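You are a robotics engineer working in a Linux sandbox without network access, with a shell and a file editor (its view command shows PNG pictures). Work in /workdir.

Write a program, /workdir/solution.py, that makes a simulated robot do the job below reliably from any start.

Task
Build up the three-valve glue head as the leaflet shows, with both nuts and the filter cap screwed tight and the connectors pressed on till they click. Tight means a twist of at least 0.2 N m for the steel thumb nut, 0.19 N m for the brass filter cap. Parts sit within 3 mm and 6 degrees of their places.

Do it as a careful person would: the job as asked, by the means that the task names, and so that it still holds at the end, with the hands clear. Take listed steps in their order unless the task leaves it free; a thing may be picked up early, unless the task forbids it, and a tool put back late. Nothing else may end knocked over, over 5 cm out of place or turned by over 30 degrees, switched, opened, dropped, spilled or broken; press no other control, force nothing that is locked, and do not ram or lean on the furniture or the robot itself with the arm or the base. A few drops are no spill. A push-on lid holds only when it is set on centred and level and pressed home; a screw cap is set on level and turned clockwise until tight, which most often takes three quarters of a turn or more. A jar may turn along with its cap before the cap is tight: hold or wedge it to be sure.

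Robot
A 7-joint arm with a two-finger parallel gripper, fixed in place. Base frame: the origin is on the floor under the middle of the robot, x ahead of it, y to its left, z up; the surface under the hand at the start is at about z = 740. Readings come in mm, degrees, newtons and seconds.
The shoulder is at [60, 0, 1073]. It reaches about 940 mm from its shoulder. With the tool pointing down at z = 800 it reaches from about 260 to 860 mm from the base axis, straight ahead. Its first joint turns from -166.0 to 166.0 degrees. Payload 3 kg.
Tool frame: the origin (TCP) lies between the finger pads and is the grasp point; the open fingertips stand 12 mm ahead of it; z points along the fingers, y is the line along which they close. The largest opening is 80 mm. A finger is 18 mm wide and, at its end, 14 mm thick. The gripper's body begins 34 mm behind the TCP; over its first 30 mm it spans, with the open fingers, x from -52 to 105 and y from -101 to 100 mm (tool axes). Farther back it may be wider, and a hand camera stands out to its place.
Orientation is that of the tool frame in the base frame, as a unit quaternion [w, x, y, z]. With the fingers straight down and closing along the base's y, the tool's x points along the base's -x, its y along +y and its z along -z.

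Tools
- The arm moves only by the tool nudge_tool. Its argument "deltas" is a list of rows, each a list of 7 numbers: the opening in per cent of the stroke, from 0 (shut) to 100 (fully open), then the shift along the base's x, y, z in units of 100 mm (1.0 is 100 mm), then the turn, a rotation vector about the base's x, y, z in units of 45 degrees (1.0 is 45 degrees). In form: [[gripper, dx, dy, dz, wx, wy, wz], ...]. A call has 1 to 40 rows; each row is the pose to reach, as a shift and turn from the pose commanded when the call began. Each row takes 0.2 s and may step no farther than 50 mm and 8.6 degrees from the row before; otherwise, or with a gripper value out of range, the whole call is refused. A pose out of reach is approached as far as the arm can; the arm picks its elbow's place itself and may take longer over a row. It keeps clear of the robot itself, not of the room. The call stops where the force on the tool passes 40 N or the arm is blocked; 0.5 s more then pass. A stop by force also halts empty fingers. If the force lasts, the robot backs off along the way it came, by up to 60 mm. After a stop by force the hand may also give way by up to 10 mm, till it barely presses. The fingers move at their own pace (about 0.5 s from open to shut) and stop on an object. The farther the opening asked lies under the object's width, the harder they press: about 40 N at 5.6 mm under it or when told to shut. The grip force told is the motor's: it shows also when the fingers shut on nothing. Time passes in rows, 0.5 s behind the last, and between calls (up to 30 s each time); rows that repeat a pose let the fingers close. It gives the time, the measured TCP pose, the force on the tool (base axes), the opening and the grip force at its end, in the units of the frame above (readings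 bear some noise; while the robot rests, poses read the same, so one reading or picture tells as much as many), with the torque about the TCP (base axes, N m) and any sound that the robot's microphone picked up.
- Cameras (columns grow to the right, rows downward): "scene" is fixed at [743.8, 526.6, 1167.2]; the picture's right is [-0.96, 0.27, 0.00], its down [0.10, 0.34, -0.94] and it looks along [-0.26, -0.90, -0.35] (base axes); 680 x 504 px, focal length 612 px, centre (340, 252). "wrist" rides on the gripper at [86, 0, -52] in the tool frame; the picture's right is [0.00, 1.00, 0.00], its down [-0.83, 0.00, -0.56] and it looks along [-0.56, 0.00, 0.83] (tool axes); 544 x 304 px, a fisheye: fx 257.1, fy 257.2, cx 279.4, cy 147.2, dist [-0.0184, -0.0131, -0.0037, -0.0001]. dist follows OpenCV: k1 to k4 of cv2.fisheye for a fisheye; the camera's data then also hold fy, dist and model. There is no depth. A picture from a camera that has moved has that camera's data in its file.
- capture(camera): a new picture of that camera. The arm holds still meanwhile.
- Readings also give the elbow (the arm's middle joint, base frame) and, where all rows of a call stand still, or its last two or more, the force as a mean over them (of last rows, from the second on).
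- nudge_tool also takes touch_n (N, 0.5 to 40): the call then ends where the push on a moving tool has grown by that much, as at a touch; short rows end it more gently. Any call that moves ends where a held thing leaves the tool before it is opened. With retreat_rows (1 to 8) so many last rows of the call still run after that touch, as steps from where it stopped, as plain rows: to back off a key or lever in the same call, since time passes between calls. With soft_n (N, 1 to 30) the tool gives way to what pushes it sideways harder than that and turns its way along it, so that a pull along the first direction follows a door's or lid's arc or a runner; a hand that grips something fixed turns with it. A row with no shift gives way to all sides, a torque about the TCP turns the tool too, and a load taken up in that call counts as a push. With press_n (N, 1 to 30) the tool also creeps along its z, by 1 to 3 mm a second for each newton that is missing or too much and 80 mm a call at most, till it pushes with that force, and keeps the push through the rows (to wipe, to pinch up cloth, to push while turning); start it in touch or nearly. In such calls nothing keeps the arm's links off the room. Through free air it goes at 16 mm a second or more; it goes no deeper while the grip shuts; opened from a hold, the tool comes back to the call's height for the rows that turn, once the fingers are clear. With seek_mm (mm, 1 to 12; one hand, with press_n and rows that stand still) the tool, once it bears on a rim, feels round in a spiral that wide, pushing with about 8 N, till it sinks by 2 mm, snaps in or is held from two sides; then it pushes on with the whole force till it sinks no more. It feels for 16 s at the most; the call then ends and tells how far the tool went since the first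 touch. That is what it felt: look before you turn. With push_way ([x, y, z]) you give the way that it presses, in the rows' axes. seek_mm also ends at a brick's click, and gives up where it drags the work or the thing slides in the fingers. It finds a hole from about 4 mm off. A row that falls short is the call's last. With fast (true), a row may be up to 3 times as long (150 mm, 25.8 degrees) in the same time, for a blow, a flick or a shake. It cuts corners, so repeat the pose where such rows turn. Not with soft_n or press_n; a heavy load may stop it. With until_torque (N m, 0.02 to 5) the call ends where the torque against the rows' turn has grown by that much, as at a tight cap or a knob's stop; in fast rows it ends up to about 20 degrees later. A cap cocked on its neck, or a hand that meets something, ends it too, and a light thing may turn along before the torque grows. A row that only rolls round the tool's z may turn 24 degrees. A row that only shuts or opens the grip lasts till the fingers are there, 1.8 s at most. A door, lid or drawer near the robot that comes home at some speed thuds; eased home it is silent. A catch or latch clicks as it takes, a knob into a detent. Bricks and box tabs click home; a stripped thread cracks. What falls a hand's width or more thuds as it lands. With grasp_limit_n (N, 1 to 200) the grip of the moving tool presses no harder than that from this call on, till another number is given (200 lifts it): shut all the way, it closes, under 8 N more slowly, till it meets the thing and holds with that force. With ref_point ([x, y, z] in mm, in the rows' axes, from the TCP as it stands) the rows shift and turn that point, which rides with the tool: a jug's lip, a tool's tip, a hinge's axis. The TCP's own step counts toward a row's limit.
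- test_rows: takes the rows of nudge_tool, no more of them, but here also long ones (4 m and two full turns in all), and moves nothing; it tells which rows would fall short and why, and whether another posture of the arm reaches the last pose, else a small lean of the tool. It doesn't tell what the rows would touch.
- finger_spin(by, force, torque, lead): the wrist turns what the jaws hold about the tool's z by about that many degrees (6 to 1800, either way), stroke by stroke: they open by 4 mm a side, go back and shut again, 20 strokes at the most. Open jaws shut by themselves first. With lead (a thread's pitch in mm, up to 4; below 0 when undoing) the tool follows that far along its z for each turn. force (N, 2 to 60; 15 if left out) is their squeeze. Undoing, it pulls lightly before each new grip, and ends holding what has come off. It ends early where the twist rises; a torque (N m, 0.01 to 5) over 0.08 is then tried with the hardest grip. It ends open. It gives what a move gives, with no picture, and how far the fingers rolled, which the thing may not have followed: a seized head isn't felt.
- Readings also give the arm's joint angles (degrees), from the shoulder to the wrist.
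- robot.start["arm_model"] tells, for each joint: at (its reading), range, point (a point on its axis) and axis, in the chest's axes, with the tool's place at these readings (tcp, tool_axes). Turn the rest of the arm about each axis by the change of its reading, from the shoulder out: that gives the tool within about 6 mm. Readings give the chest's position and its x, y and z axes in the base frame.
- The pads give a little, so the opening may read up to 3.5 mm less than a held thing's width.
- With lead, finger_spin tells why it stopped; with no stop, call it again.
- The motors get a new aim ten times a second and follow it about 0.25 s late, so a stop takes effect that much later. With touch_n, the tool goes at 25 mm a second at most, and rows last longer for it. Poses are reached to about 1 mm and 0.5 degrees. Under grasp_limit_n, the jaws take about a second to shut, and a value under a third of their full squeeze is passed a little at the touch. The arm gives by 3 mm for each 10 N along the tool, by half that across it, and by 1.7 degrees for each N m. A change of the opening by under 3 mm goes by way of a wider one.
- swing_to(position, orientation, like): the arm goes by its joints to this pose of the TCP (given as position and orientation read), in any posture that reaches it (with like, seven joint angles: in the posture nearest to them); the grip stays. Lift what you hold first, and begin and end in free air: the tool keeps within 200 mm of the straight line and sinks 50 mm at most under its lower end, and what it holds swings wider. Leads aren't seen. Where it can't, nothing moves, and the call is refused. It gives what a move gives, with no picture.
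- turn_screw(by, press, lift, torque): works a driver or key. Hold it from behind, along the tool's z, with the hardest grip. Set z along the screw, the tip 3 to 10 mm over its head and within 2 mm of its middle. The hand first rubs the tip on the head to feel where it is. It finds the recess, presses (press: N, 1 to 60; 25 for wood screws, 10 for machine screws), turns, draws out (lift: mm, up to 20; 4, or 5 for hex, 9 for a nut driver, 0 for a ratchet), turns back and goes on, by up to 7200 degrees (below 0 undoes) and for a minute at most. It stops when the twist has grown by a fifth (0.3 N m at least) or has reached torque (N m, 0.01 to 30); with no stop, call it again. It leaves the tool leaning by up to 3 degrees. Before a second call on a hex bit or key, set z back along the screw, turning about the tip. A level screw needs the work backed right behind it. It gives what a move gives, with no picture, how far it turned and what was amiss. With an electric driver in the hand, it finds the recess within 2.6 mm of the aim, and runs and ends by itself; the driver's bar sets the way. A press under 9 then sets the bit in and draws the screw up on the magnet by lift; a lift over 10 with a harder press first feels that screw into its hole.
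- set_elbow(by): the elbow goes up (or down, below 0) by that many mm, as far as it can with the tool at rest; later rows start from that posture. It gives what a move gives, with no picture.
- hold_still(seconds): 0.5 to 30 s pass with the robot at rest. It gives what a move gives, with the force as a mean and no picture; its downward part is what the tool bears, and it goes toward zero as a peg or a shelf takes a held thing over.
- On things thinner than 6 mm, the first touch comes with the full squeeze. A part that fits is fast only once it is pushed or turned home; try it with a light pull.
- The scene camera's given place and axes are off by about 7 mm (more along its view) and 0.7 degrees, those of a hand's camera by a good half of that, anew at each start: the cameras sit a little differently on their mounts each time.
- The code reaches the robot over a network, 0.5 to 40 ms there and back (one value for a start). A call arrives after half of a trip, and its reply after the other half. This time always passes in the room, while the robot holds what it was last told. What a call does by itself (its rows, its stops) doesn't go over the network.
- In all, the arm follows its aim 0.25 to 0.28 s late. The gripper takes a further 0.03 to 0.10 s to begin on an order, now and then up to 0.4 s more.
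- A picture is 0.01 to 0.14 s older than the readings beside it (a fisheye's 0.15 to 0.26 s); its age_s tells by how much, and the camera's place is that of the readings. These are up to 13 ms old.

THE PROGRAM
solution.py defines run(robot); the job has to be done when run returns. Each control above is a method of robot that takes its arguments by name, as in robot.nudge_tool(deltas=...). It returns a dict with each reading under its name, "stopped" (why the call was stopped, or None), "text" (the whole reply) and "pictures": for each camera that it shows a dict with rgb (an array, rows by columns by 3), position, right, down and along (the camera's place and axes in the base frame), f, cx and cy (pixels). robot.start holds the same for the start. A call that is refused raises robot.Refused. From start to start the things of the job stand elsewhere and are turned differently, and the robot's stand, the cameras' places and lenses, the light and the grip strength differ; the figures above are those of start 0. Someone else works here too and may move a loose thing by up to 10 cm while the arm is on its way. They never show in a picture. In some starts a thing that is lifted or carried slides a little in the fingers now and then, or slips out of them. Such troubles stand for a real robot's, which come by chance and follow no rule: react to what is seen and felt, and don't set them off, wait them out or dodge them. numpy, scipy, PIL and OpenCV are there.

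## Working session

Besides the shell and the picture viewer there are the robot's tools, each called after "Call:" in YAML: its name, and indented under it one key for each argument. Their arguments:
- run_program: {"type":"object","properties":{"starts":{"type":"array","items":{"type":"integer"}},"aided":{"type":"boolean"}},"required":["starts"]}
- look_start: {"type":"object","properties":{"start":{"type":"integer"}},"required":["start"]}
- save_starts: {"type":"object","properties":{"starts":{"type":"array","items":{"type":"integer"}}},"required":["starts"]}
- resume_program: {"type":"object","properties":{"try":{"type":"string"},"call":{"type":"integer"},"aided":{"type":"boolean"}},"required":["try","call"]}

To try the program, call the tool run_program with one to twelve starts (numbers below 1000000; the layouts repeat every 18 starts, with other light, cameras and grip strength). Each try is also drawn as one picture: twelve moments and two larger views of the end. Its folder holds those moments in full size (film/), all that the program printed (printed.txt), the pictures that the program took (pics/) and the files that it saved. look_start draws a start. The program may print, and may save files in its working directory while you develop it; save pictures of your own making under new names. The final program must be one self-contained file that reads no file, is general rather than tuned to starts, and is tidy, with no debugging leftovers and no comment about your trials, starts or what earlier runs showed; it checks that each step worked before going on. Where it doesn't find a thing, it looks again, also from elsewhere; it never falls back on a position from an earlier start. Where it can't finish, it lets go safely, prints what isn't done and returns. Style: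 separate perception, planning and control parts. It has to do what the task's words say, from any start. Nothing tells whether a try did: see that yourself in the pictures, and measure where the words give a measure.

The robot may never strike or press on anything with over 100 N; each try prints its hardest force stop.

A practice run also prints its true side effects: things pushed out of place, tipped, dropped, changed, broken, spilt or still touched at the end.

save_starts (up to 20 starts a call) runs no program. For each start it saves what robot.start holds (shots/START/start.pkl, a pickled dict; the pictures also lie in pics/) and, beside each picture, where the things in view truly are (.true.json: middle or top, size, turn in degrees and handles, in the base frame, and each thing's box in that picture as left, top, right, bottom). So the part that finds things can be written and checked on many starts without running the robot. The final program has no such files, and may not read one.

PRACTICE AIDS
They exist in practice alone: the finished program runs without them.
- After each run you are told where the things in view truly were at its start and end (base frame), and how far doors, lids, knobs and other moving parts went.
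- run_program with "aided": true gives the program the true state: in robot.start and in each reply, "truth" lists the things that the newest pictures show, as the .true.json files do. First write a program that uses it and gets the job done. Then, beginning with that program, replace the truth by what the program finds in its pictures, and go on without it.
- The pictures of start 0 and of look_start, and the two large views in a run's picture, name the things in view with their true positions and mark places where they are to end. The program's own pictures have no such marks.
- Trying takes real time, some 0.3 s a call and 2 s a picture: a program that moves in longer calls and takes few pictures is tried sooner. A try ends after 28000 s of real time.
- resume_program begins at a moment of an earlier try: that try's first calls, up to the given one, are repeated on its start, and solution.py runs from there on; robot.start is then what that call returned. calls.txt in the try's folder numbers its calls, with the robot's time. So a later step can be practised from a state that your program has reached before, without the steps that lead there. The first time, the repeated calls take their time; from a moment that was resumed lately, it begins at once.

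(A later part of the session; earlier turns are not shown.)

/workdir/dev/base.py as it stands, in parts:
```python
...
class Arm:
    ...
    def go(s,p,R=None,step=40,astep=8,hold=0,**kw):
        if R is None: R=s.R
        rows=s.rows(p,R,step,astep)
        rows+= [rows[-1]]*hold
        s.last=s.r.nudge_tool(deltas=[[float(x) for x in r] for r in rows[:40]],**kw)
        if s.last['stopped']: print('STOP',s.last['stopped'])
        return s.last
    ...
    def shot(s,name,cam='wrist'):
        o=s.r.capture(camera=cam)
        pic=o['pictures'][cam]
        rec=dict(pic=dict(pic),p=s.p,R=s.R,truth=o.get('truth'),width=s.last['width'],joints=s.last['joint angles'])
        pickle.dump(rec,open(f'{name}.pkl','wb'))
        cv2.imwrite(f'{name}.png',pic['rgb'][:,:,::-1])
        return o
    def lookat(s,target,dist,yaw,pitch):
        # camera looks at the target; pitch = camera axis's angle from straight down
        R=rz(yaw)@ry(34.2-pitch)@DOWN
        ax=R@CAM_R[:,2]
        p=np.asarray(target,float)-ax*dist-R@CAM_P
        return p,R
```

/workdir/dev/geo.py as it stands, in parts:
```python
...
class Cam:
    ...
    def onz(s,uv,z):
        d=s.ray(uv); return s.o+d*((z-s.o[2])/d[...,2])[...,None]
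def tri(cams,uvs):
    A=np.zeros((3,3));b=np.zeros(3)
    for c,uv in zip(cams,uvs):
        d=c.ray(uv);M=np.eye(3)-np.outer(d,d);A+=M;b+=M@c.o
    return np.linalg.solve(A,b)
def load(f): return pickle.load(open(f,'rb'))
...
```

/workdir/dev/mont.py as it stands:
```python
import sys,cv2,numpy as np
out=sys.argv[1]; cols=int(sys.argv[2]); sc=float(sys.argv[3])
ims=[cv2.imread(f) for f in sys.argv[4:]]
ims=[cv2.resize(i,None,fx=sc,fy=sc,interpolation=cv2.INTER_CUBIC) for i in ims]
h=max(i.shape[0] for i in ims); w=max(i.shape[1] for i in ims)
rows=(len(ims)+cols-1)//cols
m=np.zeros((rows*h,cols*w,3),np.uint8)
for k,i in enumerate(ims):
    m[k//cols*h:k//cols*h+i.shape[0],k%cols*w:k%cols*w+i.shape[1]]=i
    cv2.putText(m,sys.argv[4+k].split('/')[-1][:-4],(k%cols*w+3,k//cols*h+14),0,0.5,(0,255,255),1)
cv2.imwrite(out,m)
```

View /workdir/view/m.png

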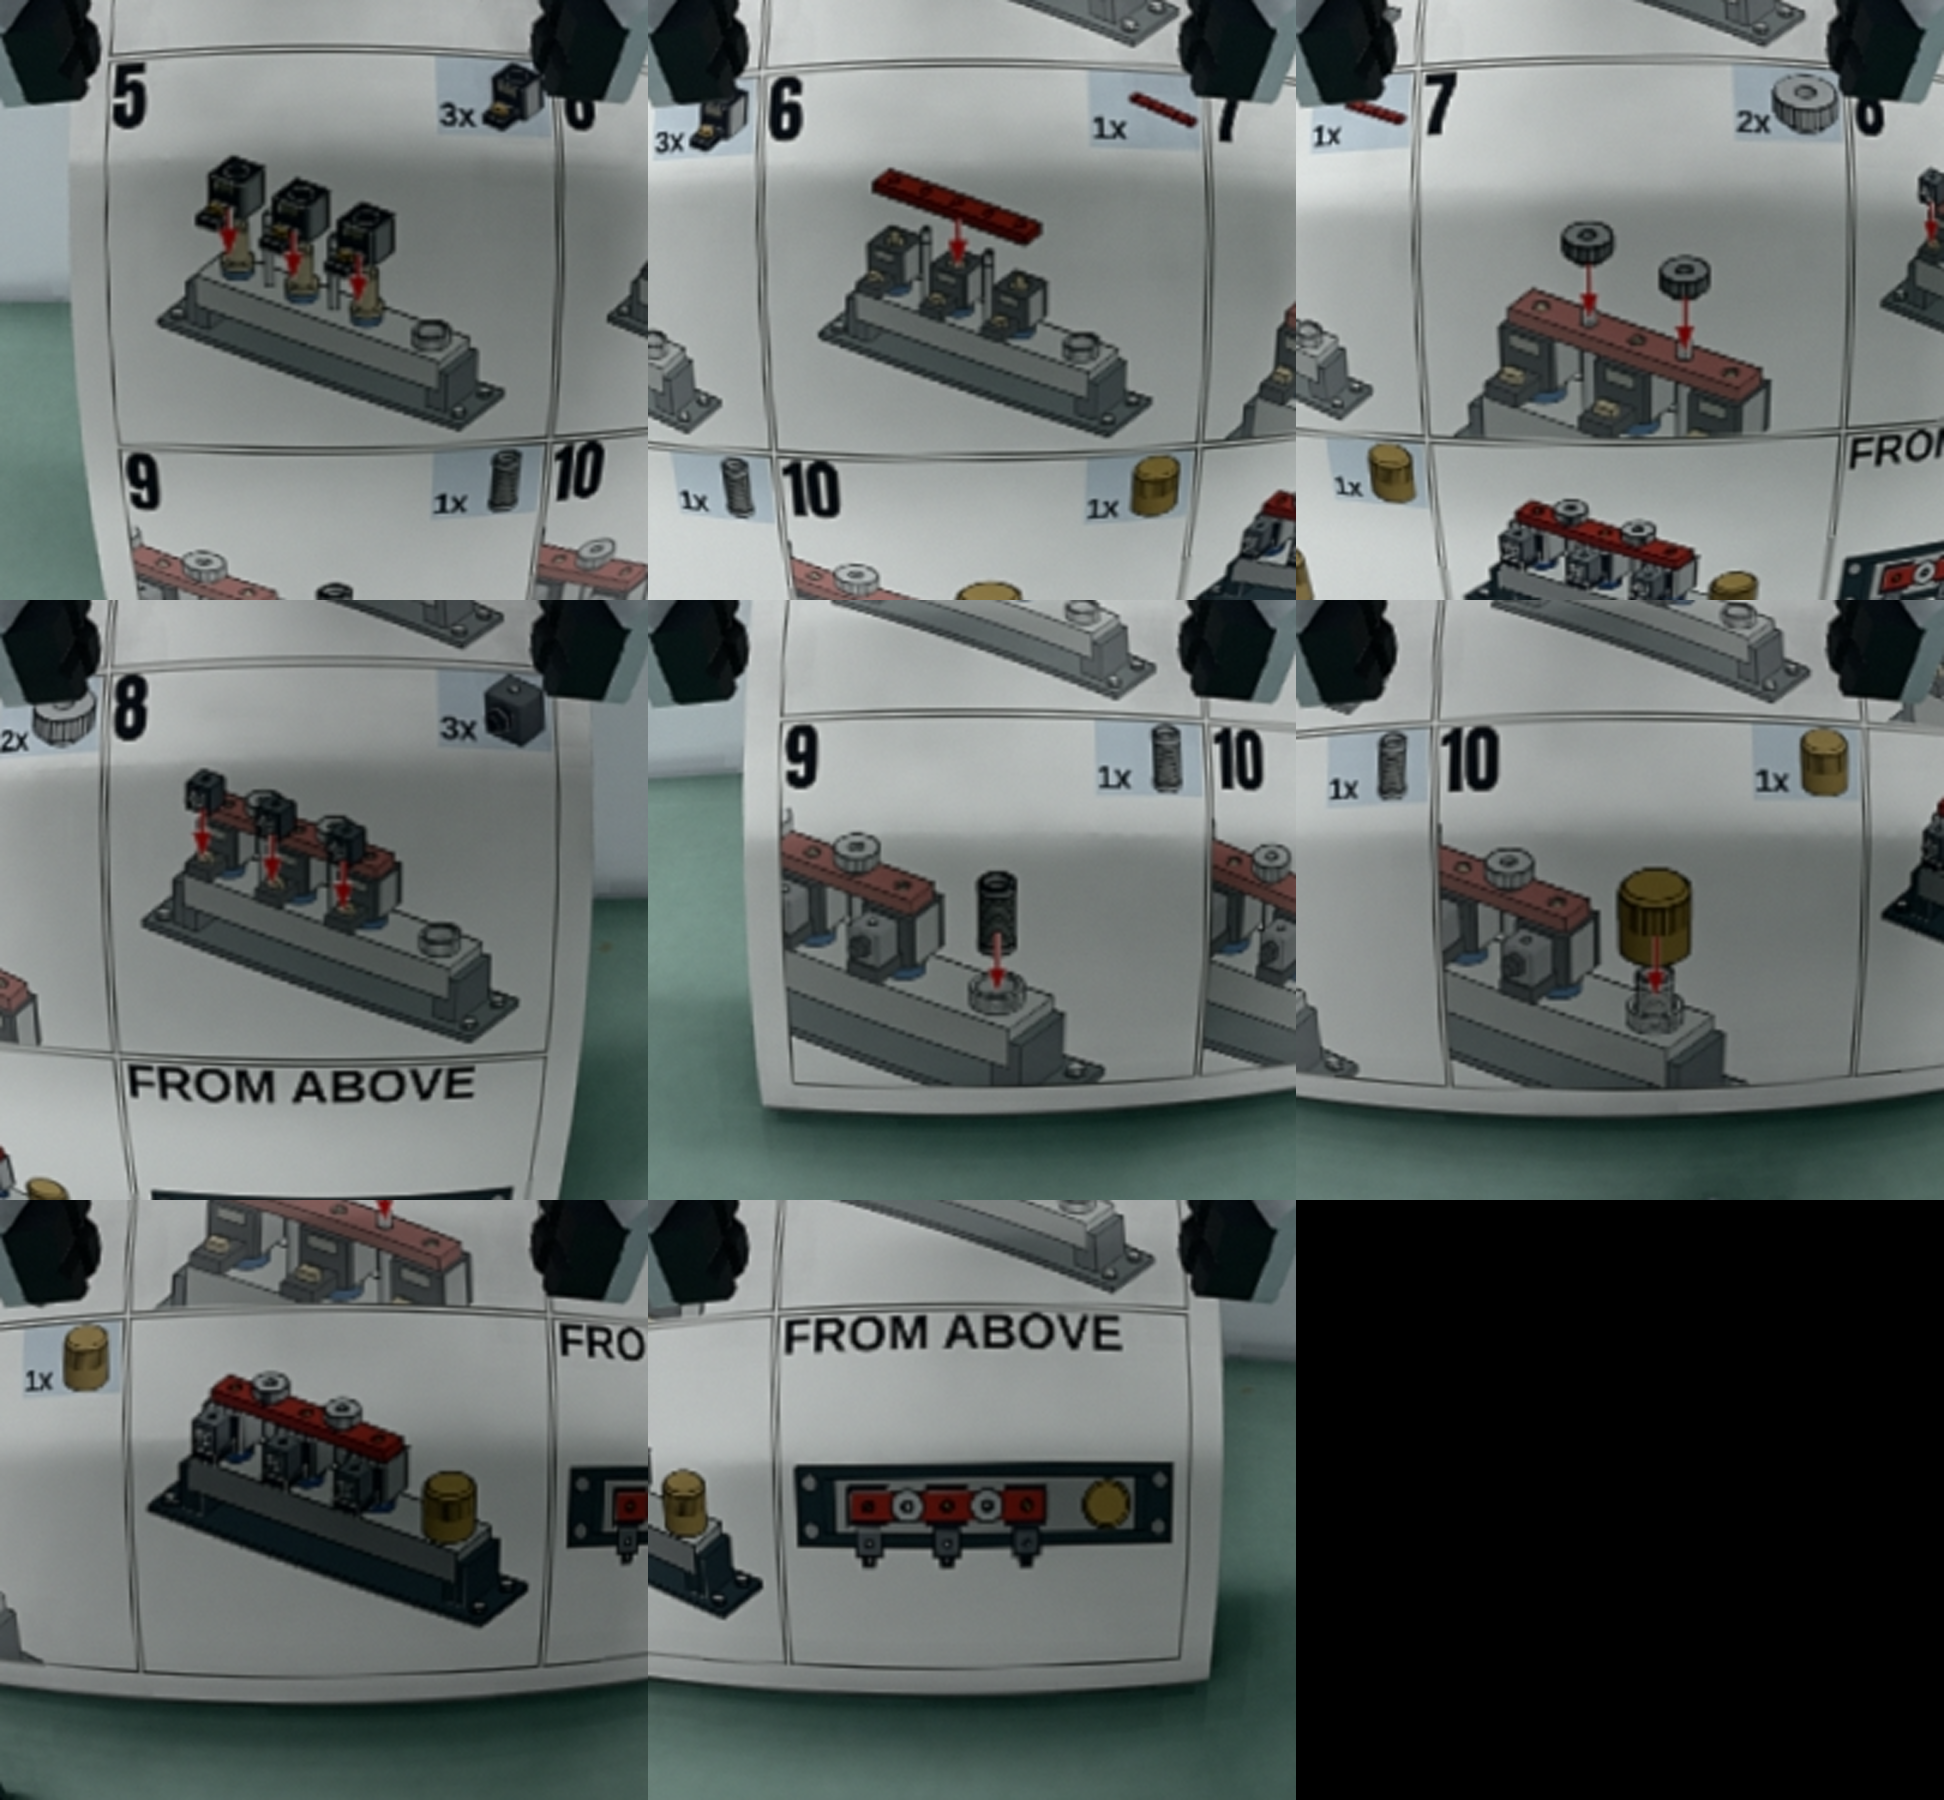

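View /workdir/view/m2.png

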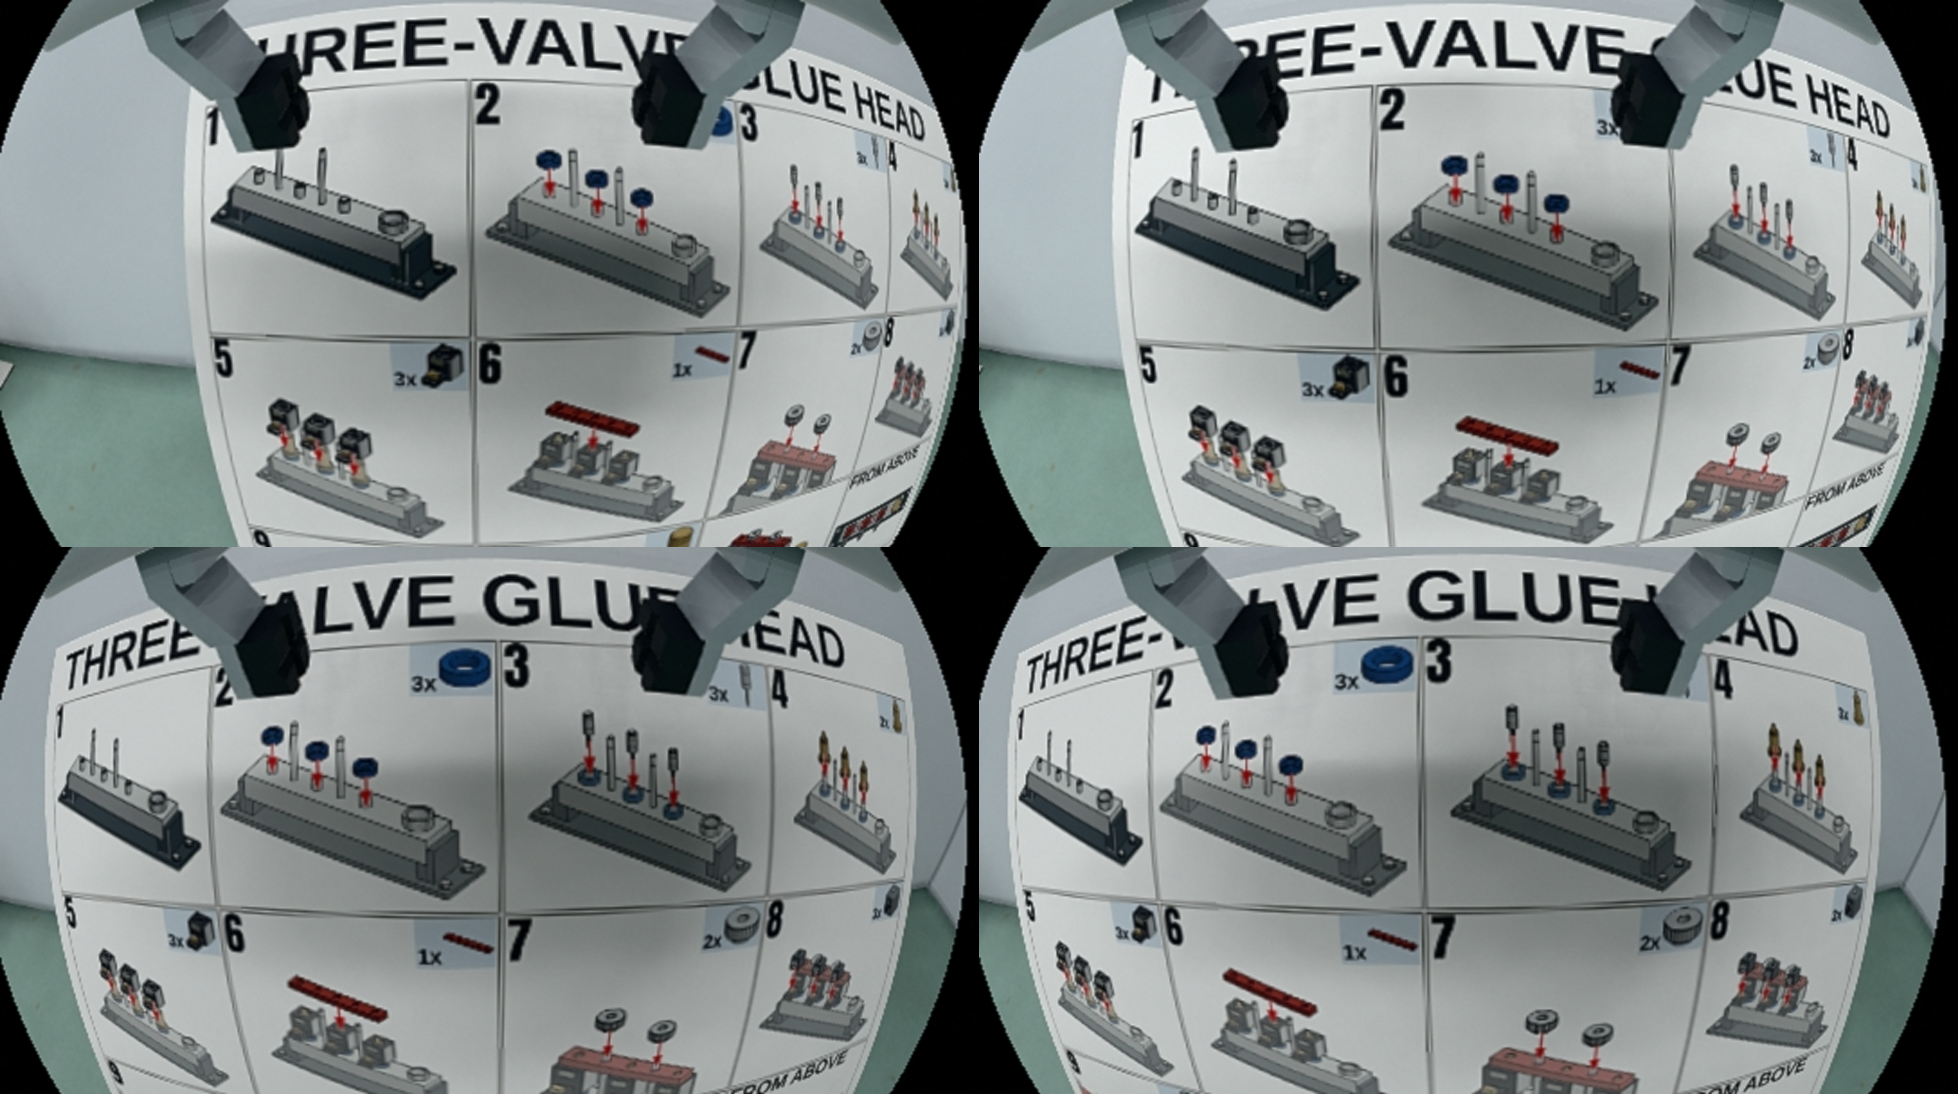

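```bash
cd /workdir/dev; python3 -c "
from geo import *
import glob
np.set_printoptions(precision=3,suppress=True)
for f in sorted(glob.glob('../runs/003_start0/*.pkl'))+sorted(glob.glob('../runs/004_start0/*.pkl')):
    r=load(f);c=Cam(r['pic'])
    Rc=r['R'].T@c.R
    print(f[-8:],r['R'].T@(c.o-r['p']),Rot.from_matrix(Rc).as_euler('xyz',degrees=True),r['pic']['age_s'])
print(r['pic']['position'],r['pic']['right'])
"; cat ../runs/004_start0/pics/002_wrist.json; tail -5 ../runs/004_start0/calls.txt
```

```text
0/a0.pkl [ 85.983   0.353 -52.509] [-34.167  -0.028  89.998] 0.235
0/b0.pkl [ 86.499   0.234 -52.356] [-34.209  -0.044  89.975] 0.254
0/b1.pkl [ 86.393   0.523 -52.621] [-34.294  -0.075  89.959] 0.254
0/b2.pkl [ 86.271   0.742 -52.216] [-34.264  -0.029  90.015] 0.236
0/b3.pkl [ 86.38    0.613 -52.154] [-34.18   -0.031  89.905] 0.237
0/b4.pkl [ 86.047   0.395 -52.263] [-34.305  -0.024  89.962] 0.251
0/L0.pkl [ 86.022   0.48  -52.264] [-34.198   0.03   89.936] 0.235
0/L1.pkl [ 85.82   -0.261 -51.839] [-34.263  -0.038  89.979] 0.242
/L10.pkl [ 85.765   0.173 -52.49 ] [-34.13   -0.006  89.909] 0.254
/L11.pkl [ 85.898   0.436 -52.436] [-34.182  -0.026  90.009] 0.247
0/L2.pkl [ 86.34    0.363 -52.132] [-34.193  -0.067  90.014] 0.241
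0/L3.pkl [ 86.078   0.339 -52.209] [-34.236  -0.01   89.967] 0.238
0/L4.pkl [ 86.035   0.317 -52.44 ] [-34.214  -0.014  90.048] 0.236
0/L5.pkl [ 85.912   0.389 -52.336] [-34.178  -0.026  89.959] 0.236
0/L6.pkl [ 85.707   0.524 -52.266] [-34.299   0.009  89.943] 0.235
0/L7.pkl [ 86.102   0.426 -52.105] [-34.255   0.057  89.929] 0.234
0/L8.pkl [ 85.98    0.179 -52.053] [-34.247  -0.042  89.96 ] 0.229
0/L9.pkl [ 85.894   0.058 -52.366] [-34.19    0.007  89.898] 0.237
[ 586.3 -460.6  875.4] [0.716 0.698 0.002]
21 16.8 s capture
22 18.1 s nudge_tool
23 18.1 s capture
24 19.4 s nudge_tool
25 19.4 s capturecat: ../runs/004_start0/pics/002_wrist.json: No such file or directory
```

```bash
cd /workdir/dev; python3 -c "
from geo import *
np.set_printoptions(precision=1,suppress=True)
L=lambda n:Cam(load(f'../runs/003_start0/{n}.pkl')['pic'])
a0,b0,b1,b2,b3=[L(n) for n in 'a0 b0 b1 b2 b3'.split()]
f=lambda x,y:((x%979)/1.8-.22,(y%547)/1.8-.22)
for n,cs,us in [('boss1',[a0,b0,b1],[(602,298),(1678,160),(770,715)]),('boss2',[a0,b0,b1],[(506,308),(1560,165),(614,720)]),('boss3',[a0,b0,b1],[(413,315),(1431,175),(432,736)]),('port',[a0,b0,b1],[(327,318),(1308,190),(272,750)]),('stud1',[b0,b1],[(1662,131),(770,799)]),('stud2',[b0,b1],[(1500,140),(534,819)]),('nut1',[b0,b1,b2],[(1209,153),(152,663),(1731,728)]),('nut2',[b0,b1],[(1322,330),(328,842)]),('conn3',[b0,b1],[(1509,480),(532,958)]),('cap',[a0],[(267,91)])]:
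    print(n,tri(cs,[f(*u) for u in us]) if len(cs)>1 else cs[0].onz(f(*us[0]),785))
"
```

```text
boss1 [ 544.2 -288.6  805.6]
boss2 [ 497.4 -336.2  806.6]
boss3 [ 451.2 -383.2  806.8]
port [ 402.9 -431.2  803.9]
stud1 [ 520.  -312.9  866.7]
stud2 [ 474.5 -359.8  865.7]
nut1 [ 299.  -468.1  753.8]
nut2 [ 449.8 -499.2  757.3]
conn3 [ 605.2 -496.3  760.6]
cap [ 283.1 -314.1  785. ]
```

```bash
cd /workdir; cat > solution.py <<'EOF'
import sys,os,time
sys.path.insert(0,'/workdir/dev')
from base import *
def run(robot):
    a=Arm(robot)
    Y=-45
    k=0
    def view(tg,d,y,pt,name):
        p,R=a.lookat(tg,d,Y+y,pt)
        if p[2]<a.p[2]-5 and np.linalg.norm(p[:2]-a.p[:2])>30:
            a.go([*p[:2],a.p[2]],R)
        elif np.linalg.norm(p[:2]-a.p[:2])>30:
            a.go([*a.p[:2],p[2]])
        o=a.go(p,R,hold=3)
        print(name,np.round(p,1),o['position'],np.round(Rot.from_matrix(a.R@R.T).as_rotvec(degrees=True),2),o['wrist_force'],o['joint angles'])
        a.shot(name)
    M=np.array([480,-355,805.])
    a.go(*a.lookat(M,200,Y,10)); a.shot('s0'); print(a.last['text'])
    for i in range(3):
        a.last=robot.hold_still(seconds=1); a.shot(f's{i+1}'); print(a.last['text'])
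    for i,(d,y,pt) in enumerate([(200,0,0),(200,0,34),(200,45,34),(200,90,34),(200,90,0),(200,130,20),(200,45,0),(200,-45,0),(200,-90,0),(200,-90,34),(200,-45,34),(300,0,0),(250,0,55)]):
        view(M,d,y,pt,f'c{i}')
    for n,tg,ys in [('coil',[100,-513,760],(-40,50)),('conn',[207,-543,755],(-40,)),('nut',[299,-468,750],(0,)),('cap',[283,-314,765],(0,)),('filt',[409,-290,765],(0,)),('tube',[529,-101,765],(30,)),('seal',[692,-70,745],(40,)),('plung',[752,-239,780],(30,)),('bar',[615,-411,750],(0,))]:
        a.go([*a.p[:2],950])
        for y in ys:
            for pt in (0,45):
                view(tg,165 if n not in('filt','bar') else 210,y,pt,f'{n}_{y}_{pt}')
EOF
```

```text
(no output)
```

Call:
run_program:
  starts: [0]
  aided: true

```text
start 0: the program ran to its end; ended at 131 s after 112 calls; force stops 0; side effects: none; picture: runs/005_start0/film.png
truly, at the start (base frame, mm): small blue seal middle [692.0, -70.0, 744.0], turned 132.0 degrees; plunger needle middle [780.0, -203.0, 769.0], turned -127.0 degrees; core tube middle [529.0, -101.0, 766.0], turned 118.0 degrees; black valve coil middle [258.0, -564.0, 757.0], turned 138.0 degrees; small blue seal middle [612.0, -310.0, 744.0], turned -180.0 degrees; plunger needle middle [752.0, -239.0, 769.0], turned -127.0 degrees; core tube middle [684.0, -208.0, 766.0], turned 31.0 degrees; black valve coil middle [283.0, -696.0, 757.0], turned 52.0 degrees; small blue seal middle [742.0, -37.0, 744.0], turned 156.0 degrees; plunger needle middle [725.0, -274.0, 769.0], turned -127.0 degrees; core tube middle [422.0, -202.0, 766.0], turned -174.0 degrees; black valve coil middle [100.0, -513.0, 757.0], turned 112.0 degrees; red clamp bar middle [615.0, -411.0, 745.0], turned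 -141.0 degrees; short filter screen middle [409.0, -290.0, 763.0], turned -26.0 degrees; grey connector middle [443.0, -589.0, 752.0], turned 120.0 degrees; grey connector middle [207.0, -543.0, 752.0], turned -24.0 degrees
truly, at the end (base frame, mm): small blue seal middle [692.0, -70.0, 744.0], turned 132.0 degrees; plunger needle middle [780.0, -203.0, 769.0], turned -127.0 degrees; core tube middle [529.0, -101.0, 766.0], turned 118.0 degrees; black valve coil middle [258.0, -564.0, 757.0], turned 138.0 degrees; small blue seal middle [612.0, -310.0, 744.0], turned -180.0 degrees; plunger needle middle [752.0, -239.0, 769.0], turned -127.0 degrees; core tube middle [684.0, -208.0, 766.0], turned 31.0 degrees; black valve coil middle [283.0, -696.0, 757.0], turned 52.0 degrees; small blue seal middle [742.0, -37.0, 744.0], turned 156.0 degrees; plunger needle middle [725.0, -274.0, 769.0], turned -127.0 degrees; core tube middle [422.0, -202.0, 766.0], turned -174.0 degrees; black valve coil middle [100.0, -513.0, 757.0], turned 112.0 degrees; red clamp bar middle [615.0, -411.0, 745.0], turned -141.0 degrees; short filter screen middle [409.0, -290.0, 763.0], turned -26.0 degrees; grey connector middle [443.0, -589.0, 752.0], turned 120.0 degrees; grey connector middle [207.0, -543.0, 752.0], turned -24.0 degrees
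41.8, 51.6, 17.8, -38.5]
coil_50_0 [ 141.7 -509.3  833.6] [142.0, -507.1, 833.0] [ 0.29 -0.07 -0.17] [0.0, -0.3, 0.9] [-16.4, 39.3, -54.9, 129.4, -1.6, 37.3, -71.1]
coil_50_45 [  77.6 -515.   841.7] [78.3, -515.5, 841.7] [-0.12  0.34 -0.29] [0.7, 0.7, 0.0] [-61.8, 20.6, -26.7, 131.8, 35.5, 35.3, -121.9]
conn_-40_0 [ 210.7 -584.7  828.6] [213.1, -585.3, 828.9] [-0.12 -0.22  0.11] [-0.4, 0.8, 0.3] [-53.9, 54.4, -32.4, 77.7, 27.2, 90.8, -6.5]
conn_-40_45 [ 205.  -520.6  836.7] [204.3, -520.9, 839.0] [0.24 0.01 0.13] [-0.5, -0.1, -0.1] [-33.7, 25.3, -35.8, 134.0, 37.4, 18.3, -15.7]
nut_0_0 [ 328.6 -497.6  823.6] [328.9, -496.9, 825.4] [-0.04 -0.03 -0.29] [0.0, -0.7, -0.1] [-30.0, 48.4, -35.5, 92.3, 15.9, 80.7, -25.5]
nut_0_45 [ 283.1 -452.1  831.7] [282.9, -452.2, 831.1] [ 0.04 -0.29 -0.38] [0.3, 1.1, 0.5] [-31.6, 20.0, -27.0, 139.7, 45.2, 16.1, -54.0]
cap_0_0 [ 312.6 -343.6  838.6] [312.9, -343.4, 837.7] [0.11 0.35 0.14] [0.2, -0.7, 0.7] [-17.7, 26.0, -34.4, 125.6, 10.0, 67.6, -15.6]
cap_0_45 [ 267.1 -298.1  846.7] [268.4, -298.4, 847.6] [-0.16  0.17 -0.16] [0.2, -0.3, 0.3] [-13.3, -2.1, -41.1, 168.7, 6.7, 2.2, -16.2]
filt_0_0 [ 438.6 -319.6  883.6] [437.4, -318.1, 883.6] [-0.21  0.25  0.07] [-0.2, -0.1, -0.1] [-20.1, 27.5, -22.6, 110.1, 10.9, 79.2, -3.9]
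filt_0_45 [ 370.6 -251.6  878.5] [370.5, -252.0, 877.6] [ 0.18 -0.22 -0.22] [-0.4, 0.3, 0.4] [-16.4, -4.2, -25.1, 162.8, -12.3, 10.4, 15.6]
tube_30_0 [ 569.5 -111.8  838.6] [570.1, -111.2, 836.4] [-0.06 -0.06 -0.01] [-0.1, -0.4, 0.2] [-3.8, 34.9, -9.9, 103.5, 6.5, 76.4, -2.3]
tube_30_45 [507.3 -95.2 846.7] [507.4, -96.4, 846.7] [0.41 0.21 0.03] [0.1, 0.0, -0.5] [-0.7, 9.5, -9.8, 152.0, 7.2, 8.2, -2.4]
seal_40_0 [733.7 -73.7 818.6] [730.5, -74.4, 819.2] [-0.08 -0.34  0.1 ] [-0.4, 0.6, -0.6] [-3.1, 74.4, -8.7, 33.7, 6.9, 106.1, -3.2]
seal_40_45 [669.6 -68.  826.7] [671.4, -68.5, 826.7] [ 0.11 -0.24  0.06] [-0.7, 0.6, 0.4] [-1.5, 29.9, -4.4, 120.6, 7.4, 18.8, -6.9]
plung_30_0 [ 792.5 -249.8  853.6] [754.9, -195.9, 949.4] [ -2.27 -13.56   2.8 ] [-0.2, 1.2, 0.7] [-13.5, 67.8, -7.9, 26.0, 6.5, 106.9, -5.2]
plung_30_45 [ 730.3 -233.2  861.7] [730.7, -233.5, 864.4] [-0.21  0.06  0.2 ] [-0.3, 0.8, -0.7] [-12.7, 38.3, -7.2, 98.1, 8.8, 33.4, -10.0]
bar_0_0 [ 644.6 -440.6  868.6] [664.8, -382.7, 943.6] [ -5.86 -10.42   7.13] [0.3, -0.2, 0.2] [-33.6, 65.3, 0.1, 31.3, 3.9, 105.7, 3.9]
bar_0_45 [ 576.6 -372.6  863.5] [579.4, -375.6, 865.5] [ 0.05  0.1  -0.1 ] [-0.7, -0.1, -0.4] [-33.0, 28.2, -2.8, 115.3, -1.2, 25.9, 10.9]
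```

```bash
cd /workdir; grep -v -e chest -e elbow -e width -e finger runs/005_start0/printed.txt | cut -c1-220 | head -62; python3 dev/mont.py view/m.png 3 1.2 runs/005_start0/c{0..12}.png
```

```text
t: 2.5
position: [496.9, -366.1, 917.2]
orientation: [-0.195, 0.374, 0.903, 0.083]
wrist_force: [1.0, 0.1, 0.5]
torque: [0.0, 0.04, 0.01]
joint angles: [-25.2, 29.3, -17.7, 99.7, 10.0, 77.1, -2.0]
joints allow a turn about the tool's z of: [150.0, -220.0]
t: 4.1
position: [496.6, -365.7, 916.9]
orientation: [-0.194, 0.374, 0.903, 0.081]
wrist_force: [-0.3, 0.6, -0.5]
mean force: [-0.03, -0.14, 0.02]
torque: [-0.04, 0.0, 0.01]
joint angles: [-25.1, 29.1, -17.7, 99.9, 9.9, 76.9, -2.0]
t: 5.6
position: [496.6, -365.7, 916.9]
orientation: [-0.194, 0.374, 0.903, 0.081]
wrist_force: [0.3, -0.6, 0.0]
mean force: [0.03, 0.08, -0.17]
torque: [0.03, 0.03, 0.01]
joint angles: [-25.1, 29.2, -17.7, 99.9, 9.9, 76.9, -2.0]
t: 7.2
position: [496.6, -365.7, 916.9]
orientation: [-0.194, 0.374, 0.903, 0.081]
wrist_force: [0.3, 0.0, 0.2]
mean force: [0.28, 0.11, -0.04]
torque: [0.02, 0.0, 0.04]
joint angles: [-25.1, 29.2, -17.7, 99.9, 9.9, 76.9, -2.0]
c0 [ 509.6 -384.6  913.6] [508.9, -387.7, 915.1] [-0.21 -0.14  0.14] [-0.1, -0.8, 0.1] [-28.9, 40.6, -16.8, 81.7, 10.7, 93.4, -2.9]
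c1 [ 461.6 -336.6  918.5] [463.9, -336.0, 919.4] [ 0.23  0.45 -0.28] [0.4, 0.5, -0.6] [-19.8, 9.8, -19.9, 131.3, 5.0, 40.1, 2.0]
c2 [ 454.  -355.   918.5] [451.9, -355.6, 919.3] [ 0.   -0.43  0.23] [-0.1, -1.1, -0.6] [-25.8, 9.9, -16.4, 131.1, 4.7, 39.2, -45.8]
c3 [ 461.6 -373.4  918.5] [463.2, -376.0, 918.6] [-0.18  0.34  0.03] [-0.9, -0.6, 0.2] [-31.0, 13.1, -11.9, 126.4, 3.2, 40.9, -90.1]
c4 [ 509.6 -325.4  913.6] [509.9, -323.7, 913.7] [-0.03 -0.52 -0.17] [-0.3, 0.1, -0.3] [-11.3, 20.2, -16.7, 118.2, -32.0, 57.6, -51.2]
c5 [ 480.2 -352.8  921.4] [480.1, -353.9, 920.1] [-0.09  0.37  0.05] [-0.7, 0.2, -0.3] [-26.4, 10.7, -12.1, 132.0, -19.3, 31.3, -107.3]
c6 [ 521.9 -355.   913.6] [521.1, -354.7, 913.7] [ 0.04  0.35 -0.25] [0.3, 0.1, 0.2] [-16.0, 35.3, -19.3, 92.7, -7.9, 82.7, -31.6]
c7 [ 480.  -396.9  913.6] [481.3, -396.7, 913.8] [-0.07 -0.08 -0.02] [0.4, 0.1, 0.7] [-28.0, 34.3, -26.6, 96.0, 33.8, 85.0, 22.8]
c8 [ 450.4 -384.6  913.6] [450.2, -385.5, 911.6] [-0.09 -0.12  0.25] [0.3, 0.3, 0.2] [-23.7, 19.8, -31.1, 121.4, 52.3, 61.0, 46.4]
c9 [ 498.4 -336.6  918.5] [500.0, -335.7, 920.1] [-0.01 -0.18  0.03] [0.1, -0.2, 0.6] [2.1, 16.8, -39.9, 125.7, 16.4, 42.3, 86.2]
c10 [ 480.  -329.   918.5] [477.7, -328.7, 916.7] [-0.44  0.08 -0.16] [-0.2, -0.1, 0.4] [-3.3, 12.4, -34.7, 130.5, 10.7, 39.6, 44.6]
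c11 [ 509.6 -384.6 1013.6] [512.6, -383.9, 1012.9] [0.03 0.15 0.11] [-0.3, 0.4, -0.5] [-21.1, 38.0, -28.6, 74.4, 14.9, 106.3, -5.1]
c12 [ 405.1 -280.1  930.3] [406.1, -280.8, 930.4] [0.21 0.04 0.34] [0.1, -0.6, -0.3] [-16.3, -7.8, -27.5, 158.9, -26.8, 8.2, 26.4]
coil_-40_0 [ 103.7 -554.7  833.6] [105.2, -556.7, 833.7] [-0.06  0.16 -0.29] [-0.1, 0.3, 0.0] [-49.1, 52.0, -45.4, 91.9, 29.8, 86.9, -19.5]
coil_-40_45 [  98.  -490.6  841.7] [97.6, -489.7, 841.0] [-0.01  0.25  0.27] [0.3, -0.3, 0.0] [-31.8, 22.5, -46.3, 141.8, 51.6, 17.8, -38.5]
coil_50_0 [ 141.7 -509.3  833.6] [142.0, -507.1, 833.0] [ 0.29 -0.07 -0.17] [0.0, -0.3, 0.9] [-16.4, 39.3, -54.9, 129.4, -1.6, 37.3, -71.1]
coil_50_45 [  77.6 -515.   841.7] [78.3, -515.5, 841.7] [-0.12  0.34 -0.29] [0.7, 0.7, 0.0] [-61.8, 20.6, -26.7, 131.8, 35.5, 35.3, -121.9]
conn_-40_0 [ 210.7 -584.7  828.6] [213.1, -585.3, 828.9] [-0.12 -0.22  0.11] [-0.4, 0.8, 0.3] [-53.9, 54.4, -32.4, 77.7, 27.2, 90.8, -6.5]
conn_-40_45 [ 205.  -520.6  836.7] [204.3, -520.9, 839.0] [0.24 0.01 0.13] [-0.5, -0.1, -0.1] [-33.7, 25.3, -35.8, 134.0, 37.4, 18.3, -15.7]
nut_0_0 [ 328.6 -497.6  823.6] [328.9, -496.9, 825.4] [-0.04 -0.03 -0.29] [0.0, -0.7, -0.1] [-30.0, 48.4, -35.5, 92.3, 15.9, 80.7, -25.5]
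nut_0_45 [ 283.1 -452.1  831.7] [282.9, -452.2, 831.1] [ 0.04 -0.29 -0.38] [0.3, 1.1, 0.5] [-31.6, 20.0, -27.0, 139.7, 45.2, 16.1, -54.0]
cap_0_0 [ 312.6 -343.6  838.6] [312.9, -343.4, 837.7] [0.11 0.35 0.14] [0.2, -0.7, 0.7] [-17.7, 26.0, -34.4, 125.6, 10.0, 67.6, -15.6]
cap_0_45 [ 267.1 -298.1  846.7] [268.4, -298.4, 847.6] [-0.16  0.17 -0.16] [0.2, -0.3, 0.3] [-13.3, -2.1, -41.1, 168.7, 6.7, 2.2, -16.2]
filt_0_0 [ 438.6 -319.6  883.6] [437.4, -318.1, 883.6] [-0.21  0.25  0.07] [-0.2, -0.1, -0.1] [-20.1, 27.5, -22.6, 110.1, 10.9, 79.2, -3.9]
filt_0_45 [ 370.6 -251.6  878.5] [370.5, -252.0, 877.6] [ 0.18 -0.22 -0.22] [-0.4, 0.3, 0.4] [-16.4, -4.2, -25.1, 162.8, -12.3, 10.4, 15.6]
tube_30_0 [ 569.5 -111.8  838.6] [570.1, -111.2, 836.4] [-0.06 -0.06 -0.01] [-0.1, -0.4, 0.2] [-3.8, 34.9, -9.9, 103.5, 6.5, 76.4, -2.3]
tube_30_45 [507.3 -95.2 846.7] [507.4, -96.4, 846.7] [0.41 0.21 0.03] [0.1, 0.0, -0.5] [-0.7, 9.5, -9.8, 152.0, 7.2, 8.2, -2.4]
seal_40_0 [733.7 -73.7 818.6] [730.5, -74.4, 819.2] [-0.08 -0.34  0.1 ] [-0.4, 0.6, -0.6] [-3.1, 74.4, -8.7, 33.7, 6.9, 106.1, -3.2]
seal_40_45 [669.6 -68.  826.7] [671.4, -68.5, 826.7] [ 0.11 -0.24  0.06] [-0.7, 0.6, 0.4] [-1.5, 29.9, -4.4, 120.6, 7.4, 18.8, -6.9]
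plung_30_0 [ 792.5 -249.8  853.6] [754.9, -195.9, 949.4] [ -2.27 -13.56   2.8 ] [-0.2, 1.2, 0.7] [-13.5, 67.8, -7.9, 26.0, 6.5, 106.9, -5.2]
plung_30_45 [ 730.3 -233.2  861.7] [730.7, -233.5, 864.4] [-0.21  0.06  0.2 ] [-0.3, 0.8, -0.7] [-12.7, 38.3, -7.2, 98.1, 8.8, 33.4, -10.0]
bar_0_0 [ 644.6 -440.6  868.6] [664.8, -382.7, 943.6] [ -5.86 -10.42   7.13] [0.3, -0.2, 0.2] [-33.6, 65.3, 0.1, 31.3, 3.9, 105.7, 3.9]
bar_0_45 [ 576.6 -372.6  863.5] [579.4, -375.6, 865.5] [ 0.05  0.1  -0.1 ] [-0.7, -0.1, -0.4] [-33.0, 28.2, -2.8, 115.3, -1.2, 25.9, 10.9]
```

View /workdir/view/m.png

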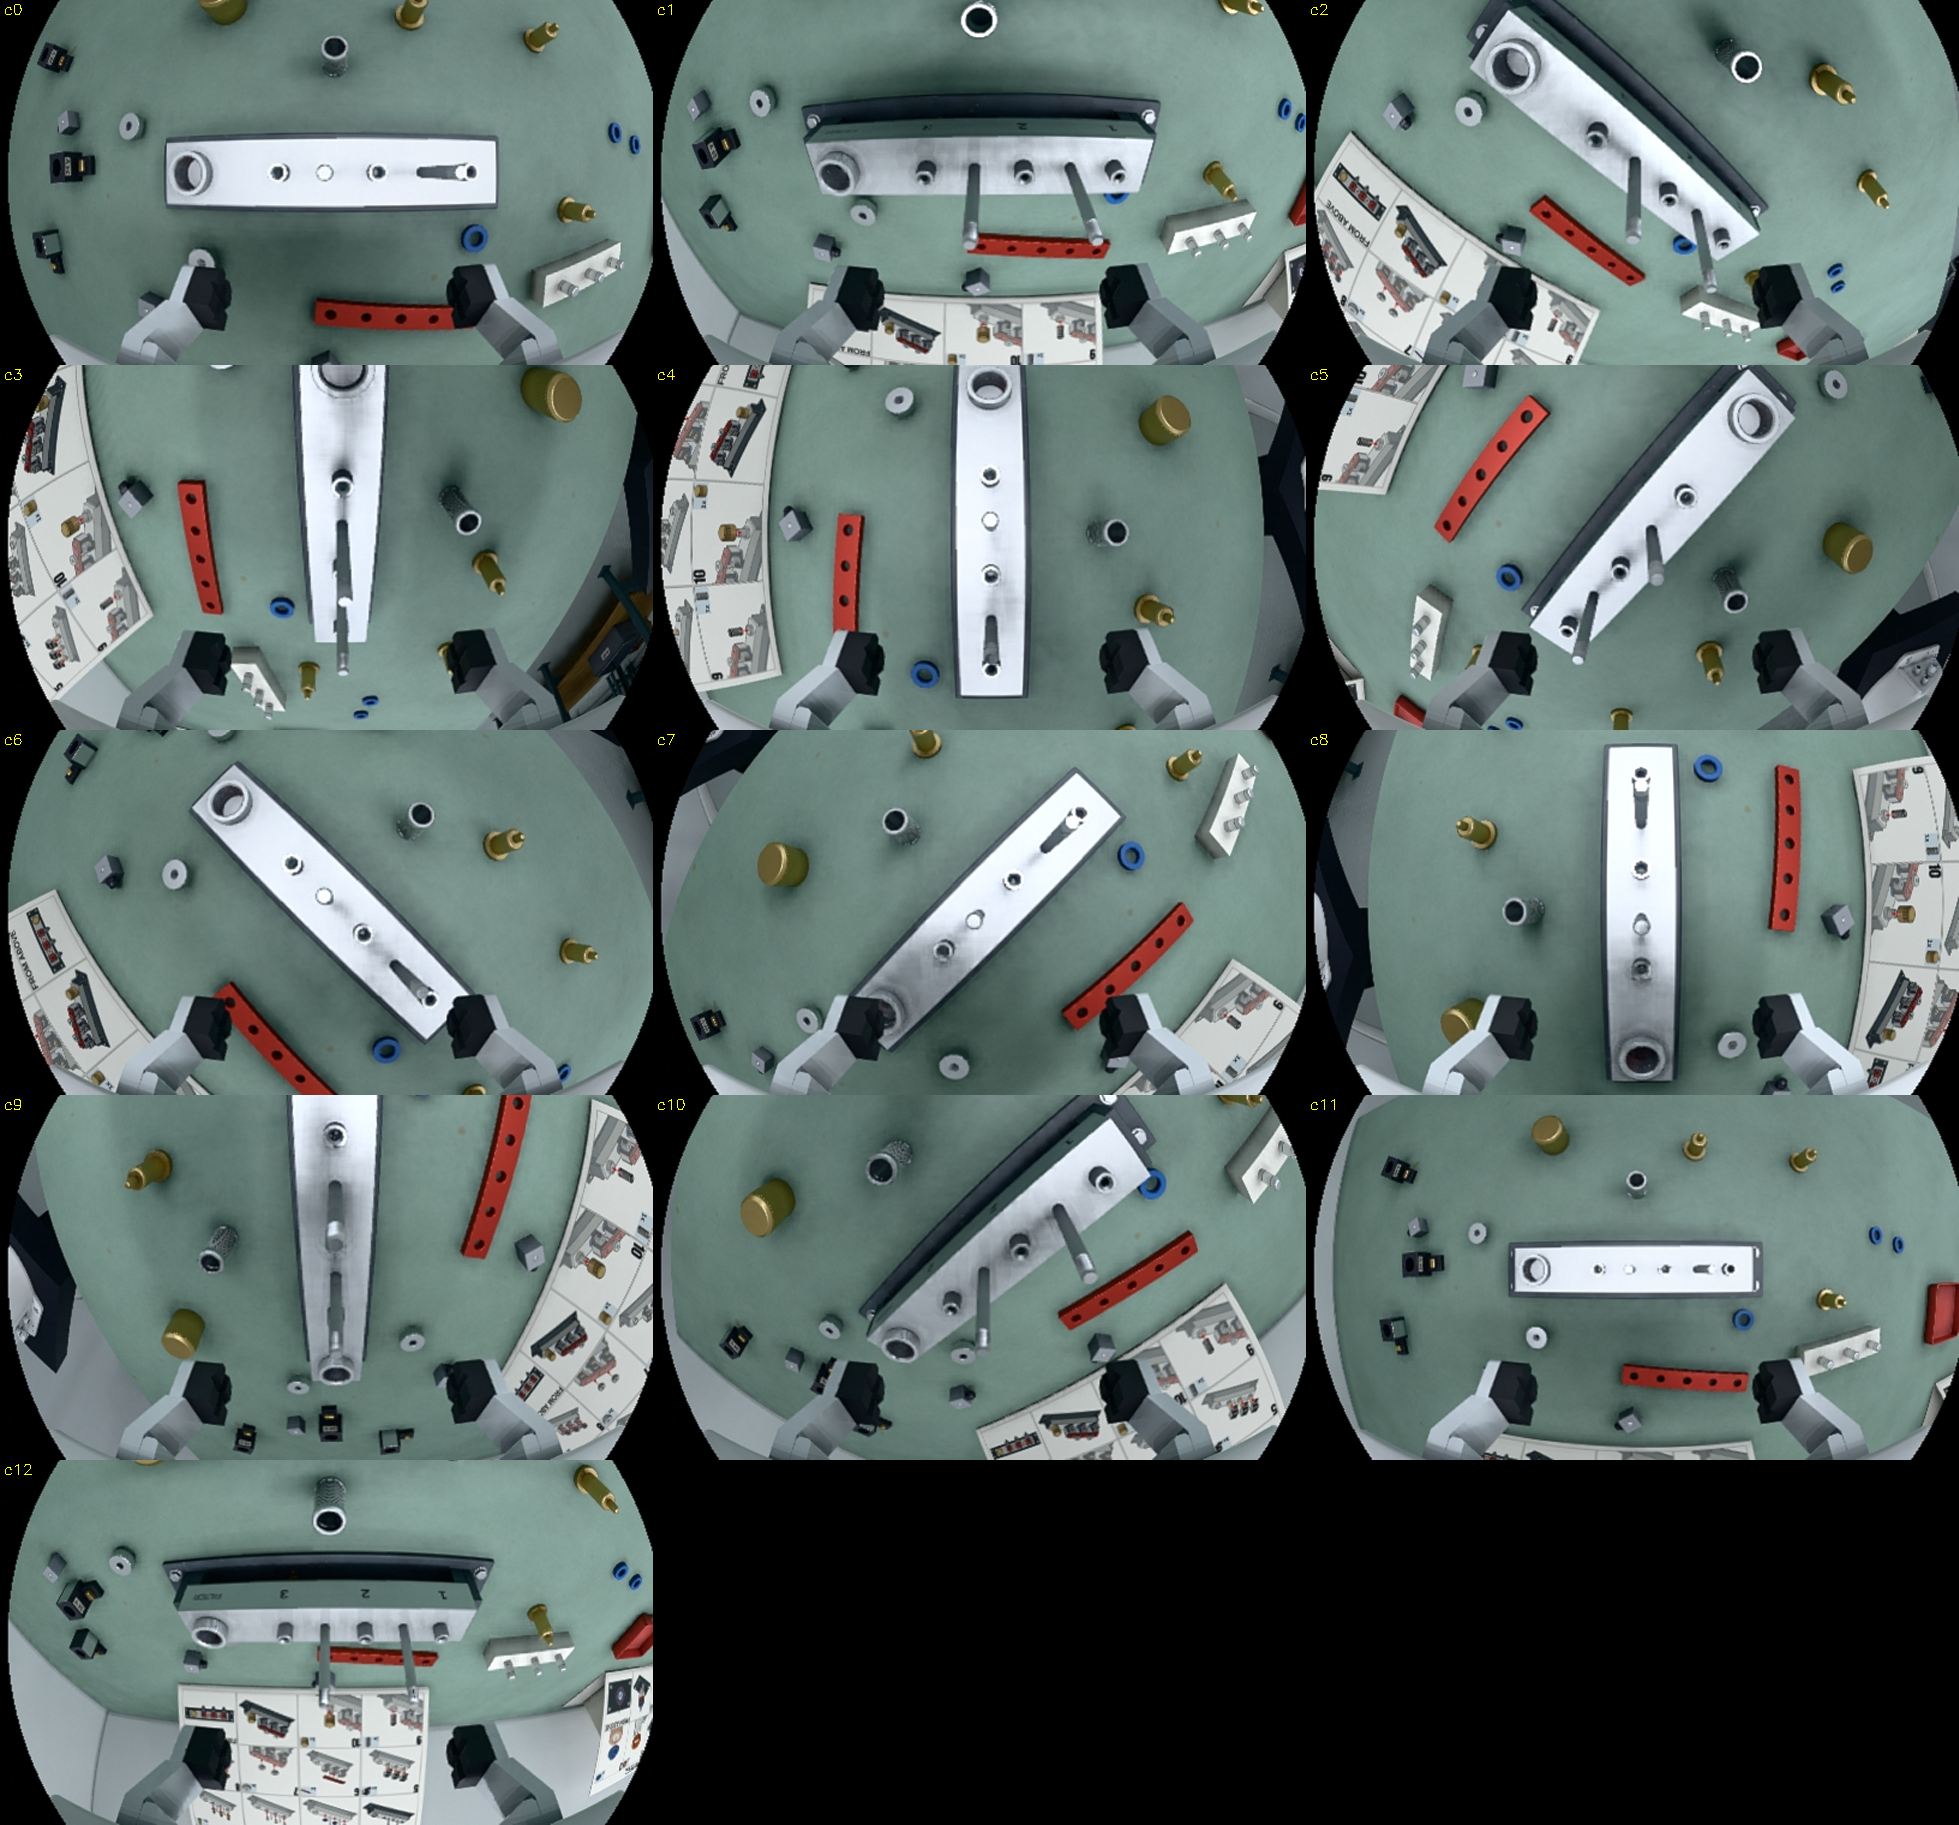

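```bash
cd /workdir; cat > dev/crop.py <<'EOF'
import sys,cv2,numpy as np
out=sys.argv[1]; cols=int(sys.argv[2]); sc=float(sys.argv[3]); x0,y0,x1,y1=map(int,sys.argv[4].split(','))
fs=sys.argv[5:]
ims=[cv2.imread(f)[y0:y1,x0:x1] for f in fs]
ims=[cv2.resize(i,None,fx=sc,fy=sc,interpolation=cv2.INTER_CUBIC) for i in ims]
ims=[(255*(i/255.)**.8).astype(np.uint8) for i in ims]
h=max(i.shape[0] for i in ims); w=max(i.shape[1] for i in ims)
rows=(len(ims)+cols-1)//cols
m=np.zeros((rows*h,cols*w,3),np.uint8)
for k,i in enumerate(ims):
    m[k//cols*h:k//cols*h+i.shape[0],k%cols*w:k%cols*w+i.shape[1]]=i
    cv2.putText(m,fs[k].split('/')[-1][:-4],(k%cols*w+3,k//cols*h+14),0,0.5,(0,255,255),1)
cv2.imwrite(out,m)
EOF
cd runs/005_start0; python3 ../../dev/crop.py ../../view/m.png 4 3.4 210,80,350,210 coil*.png conn*.png nut*.png cap*.png filt*.png tube*.png seal_40_45.png plung_30_45.png
```

```text
(no output)
```

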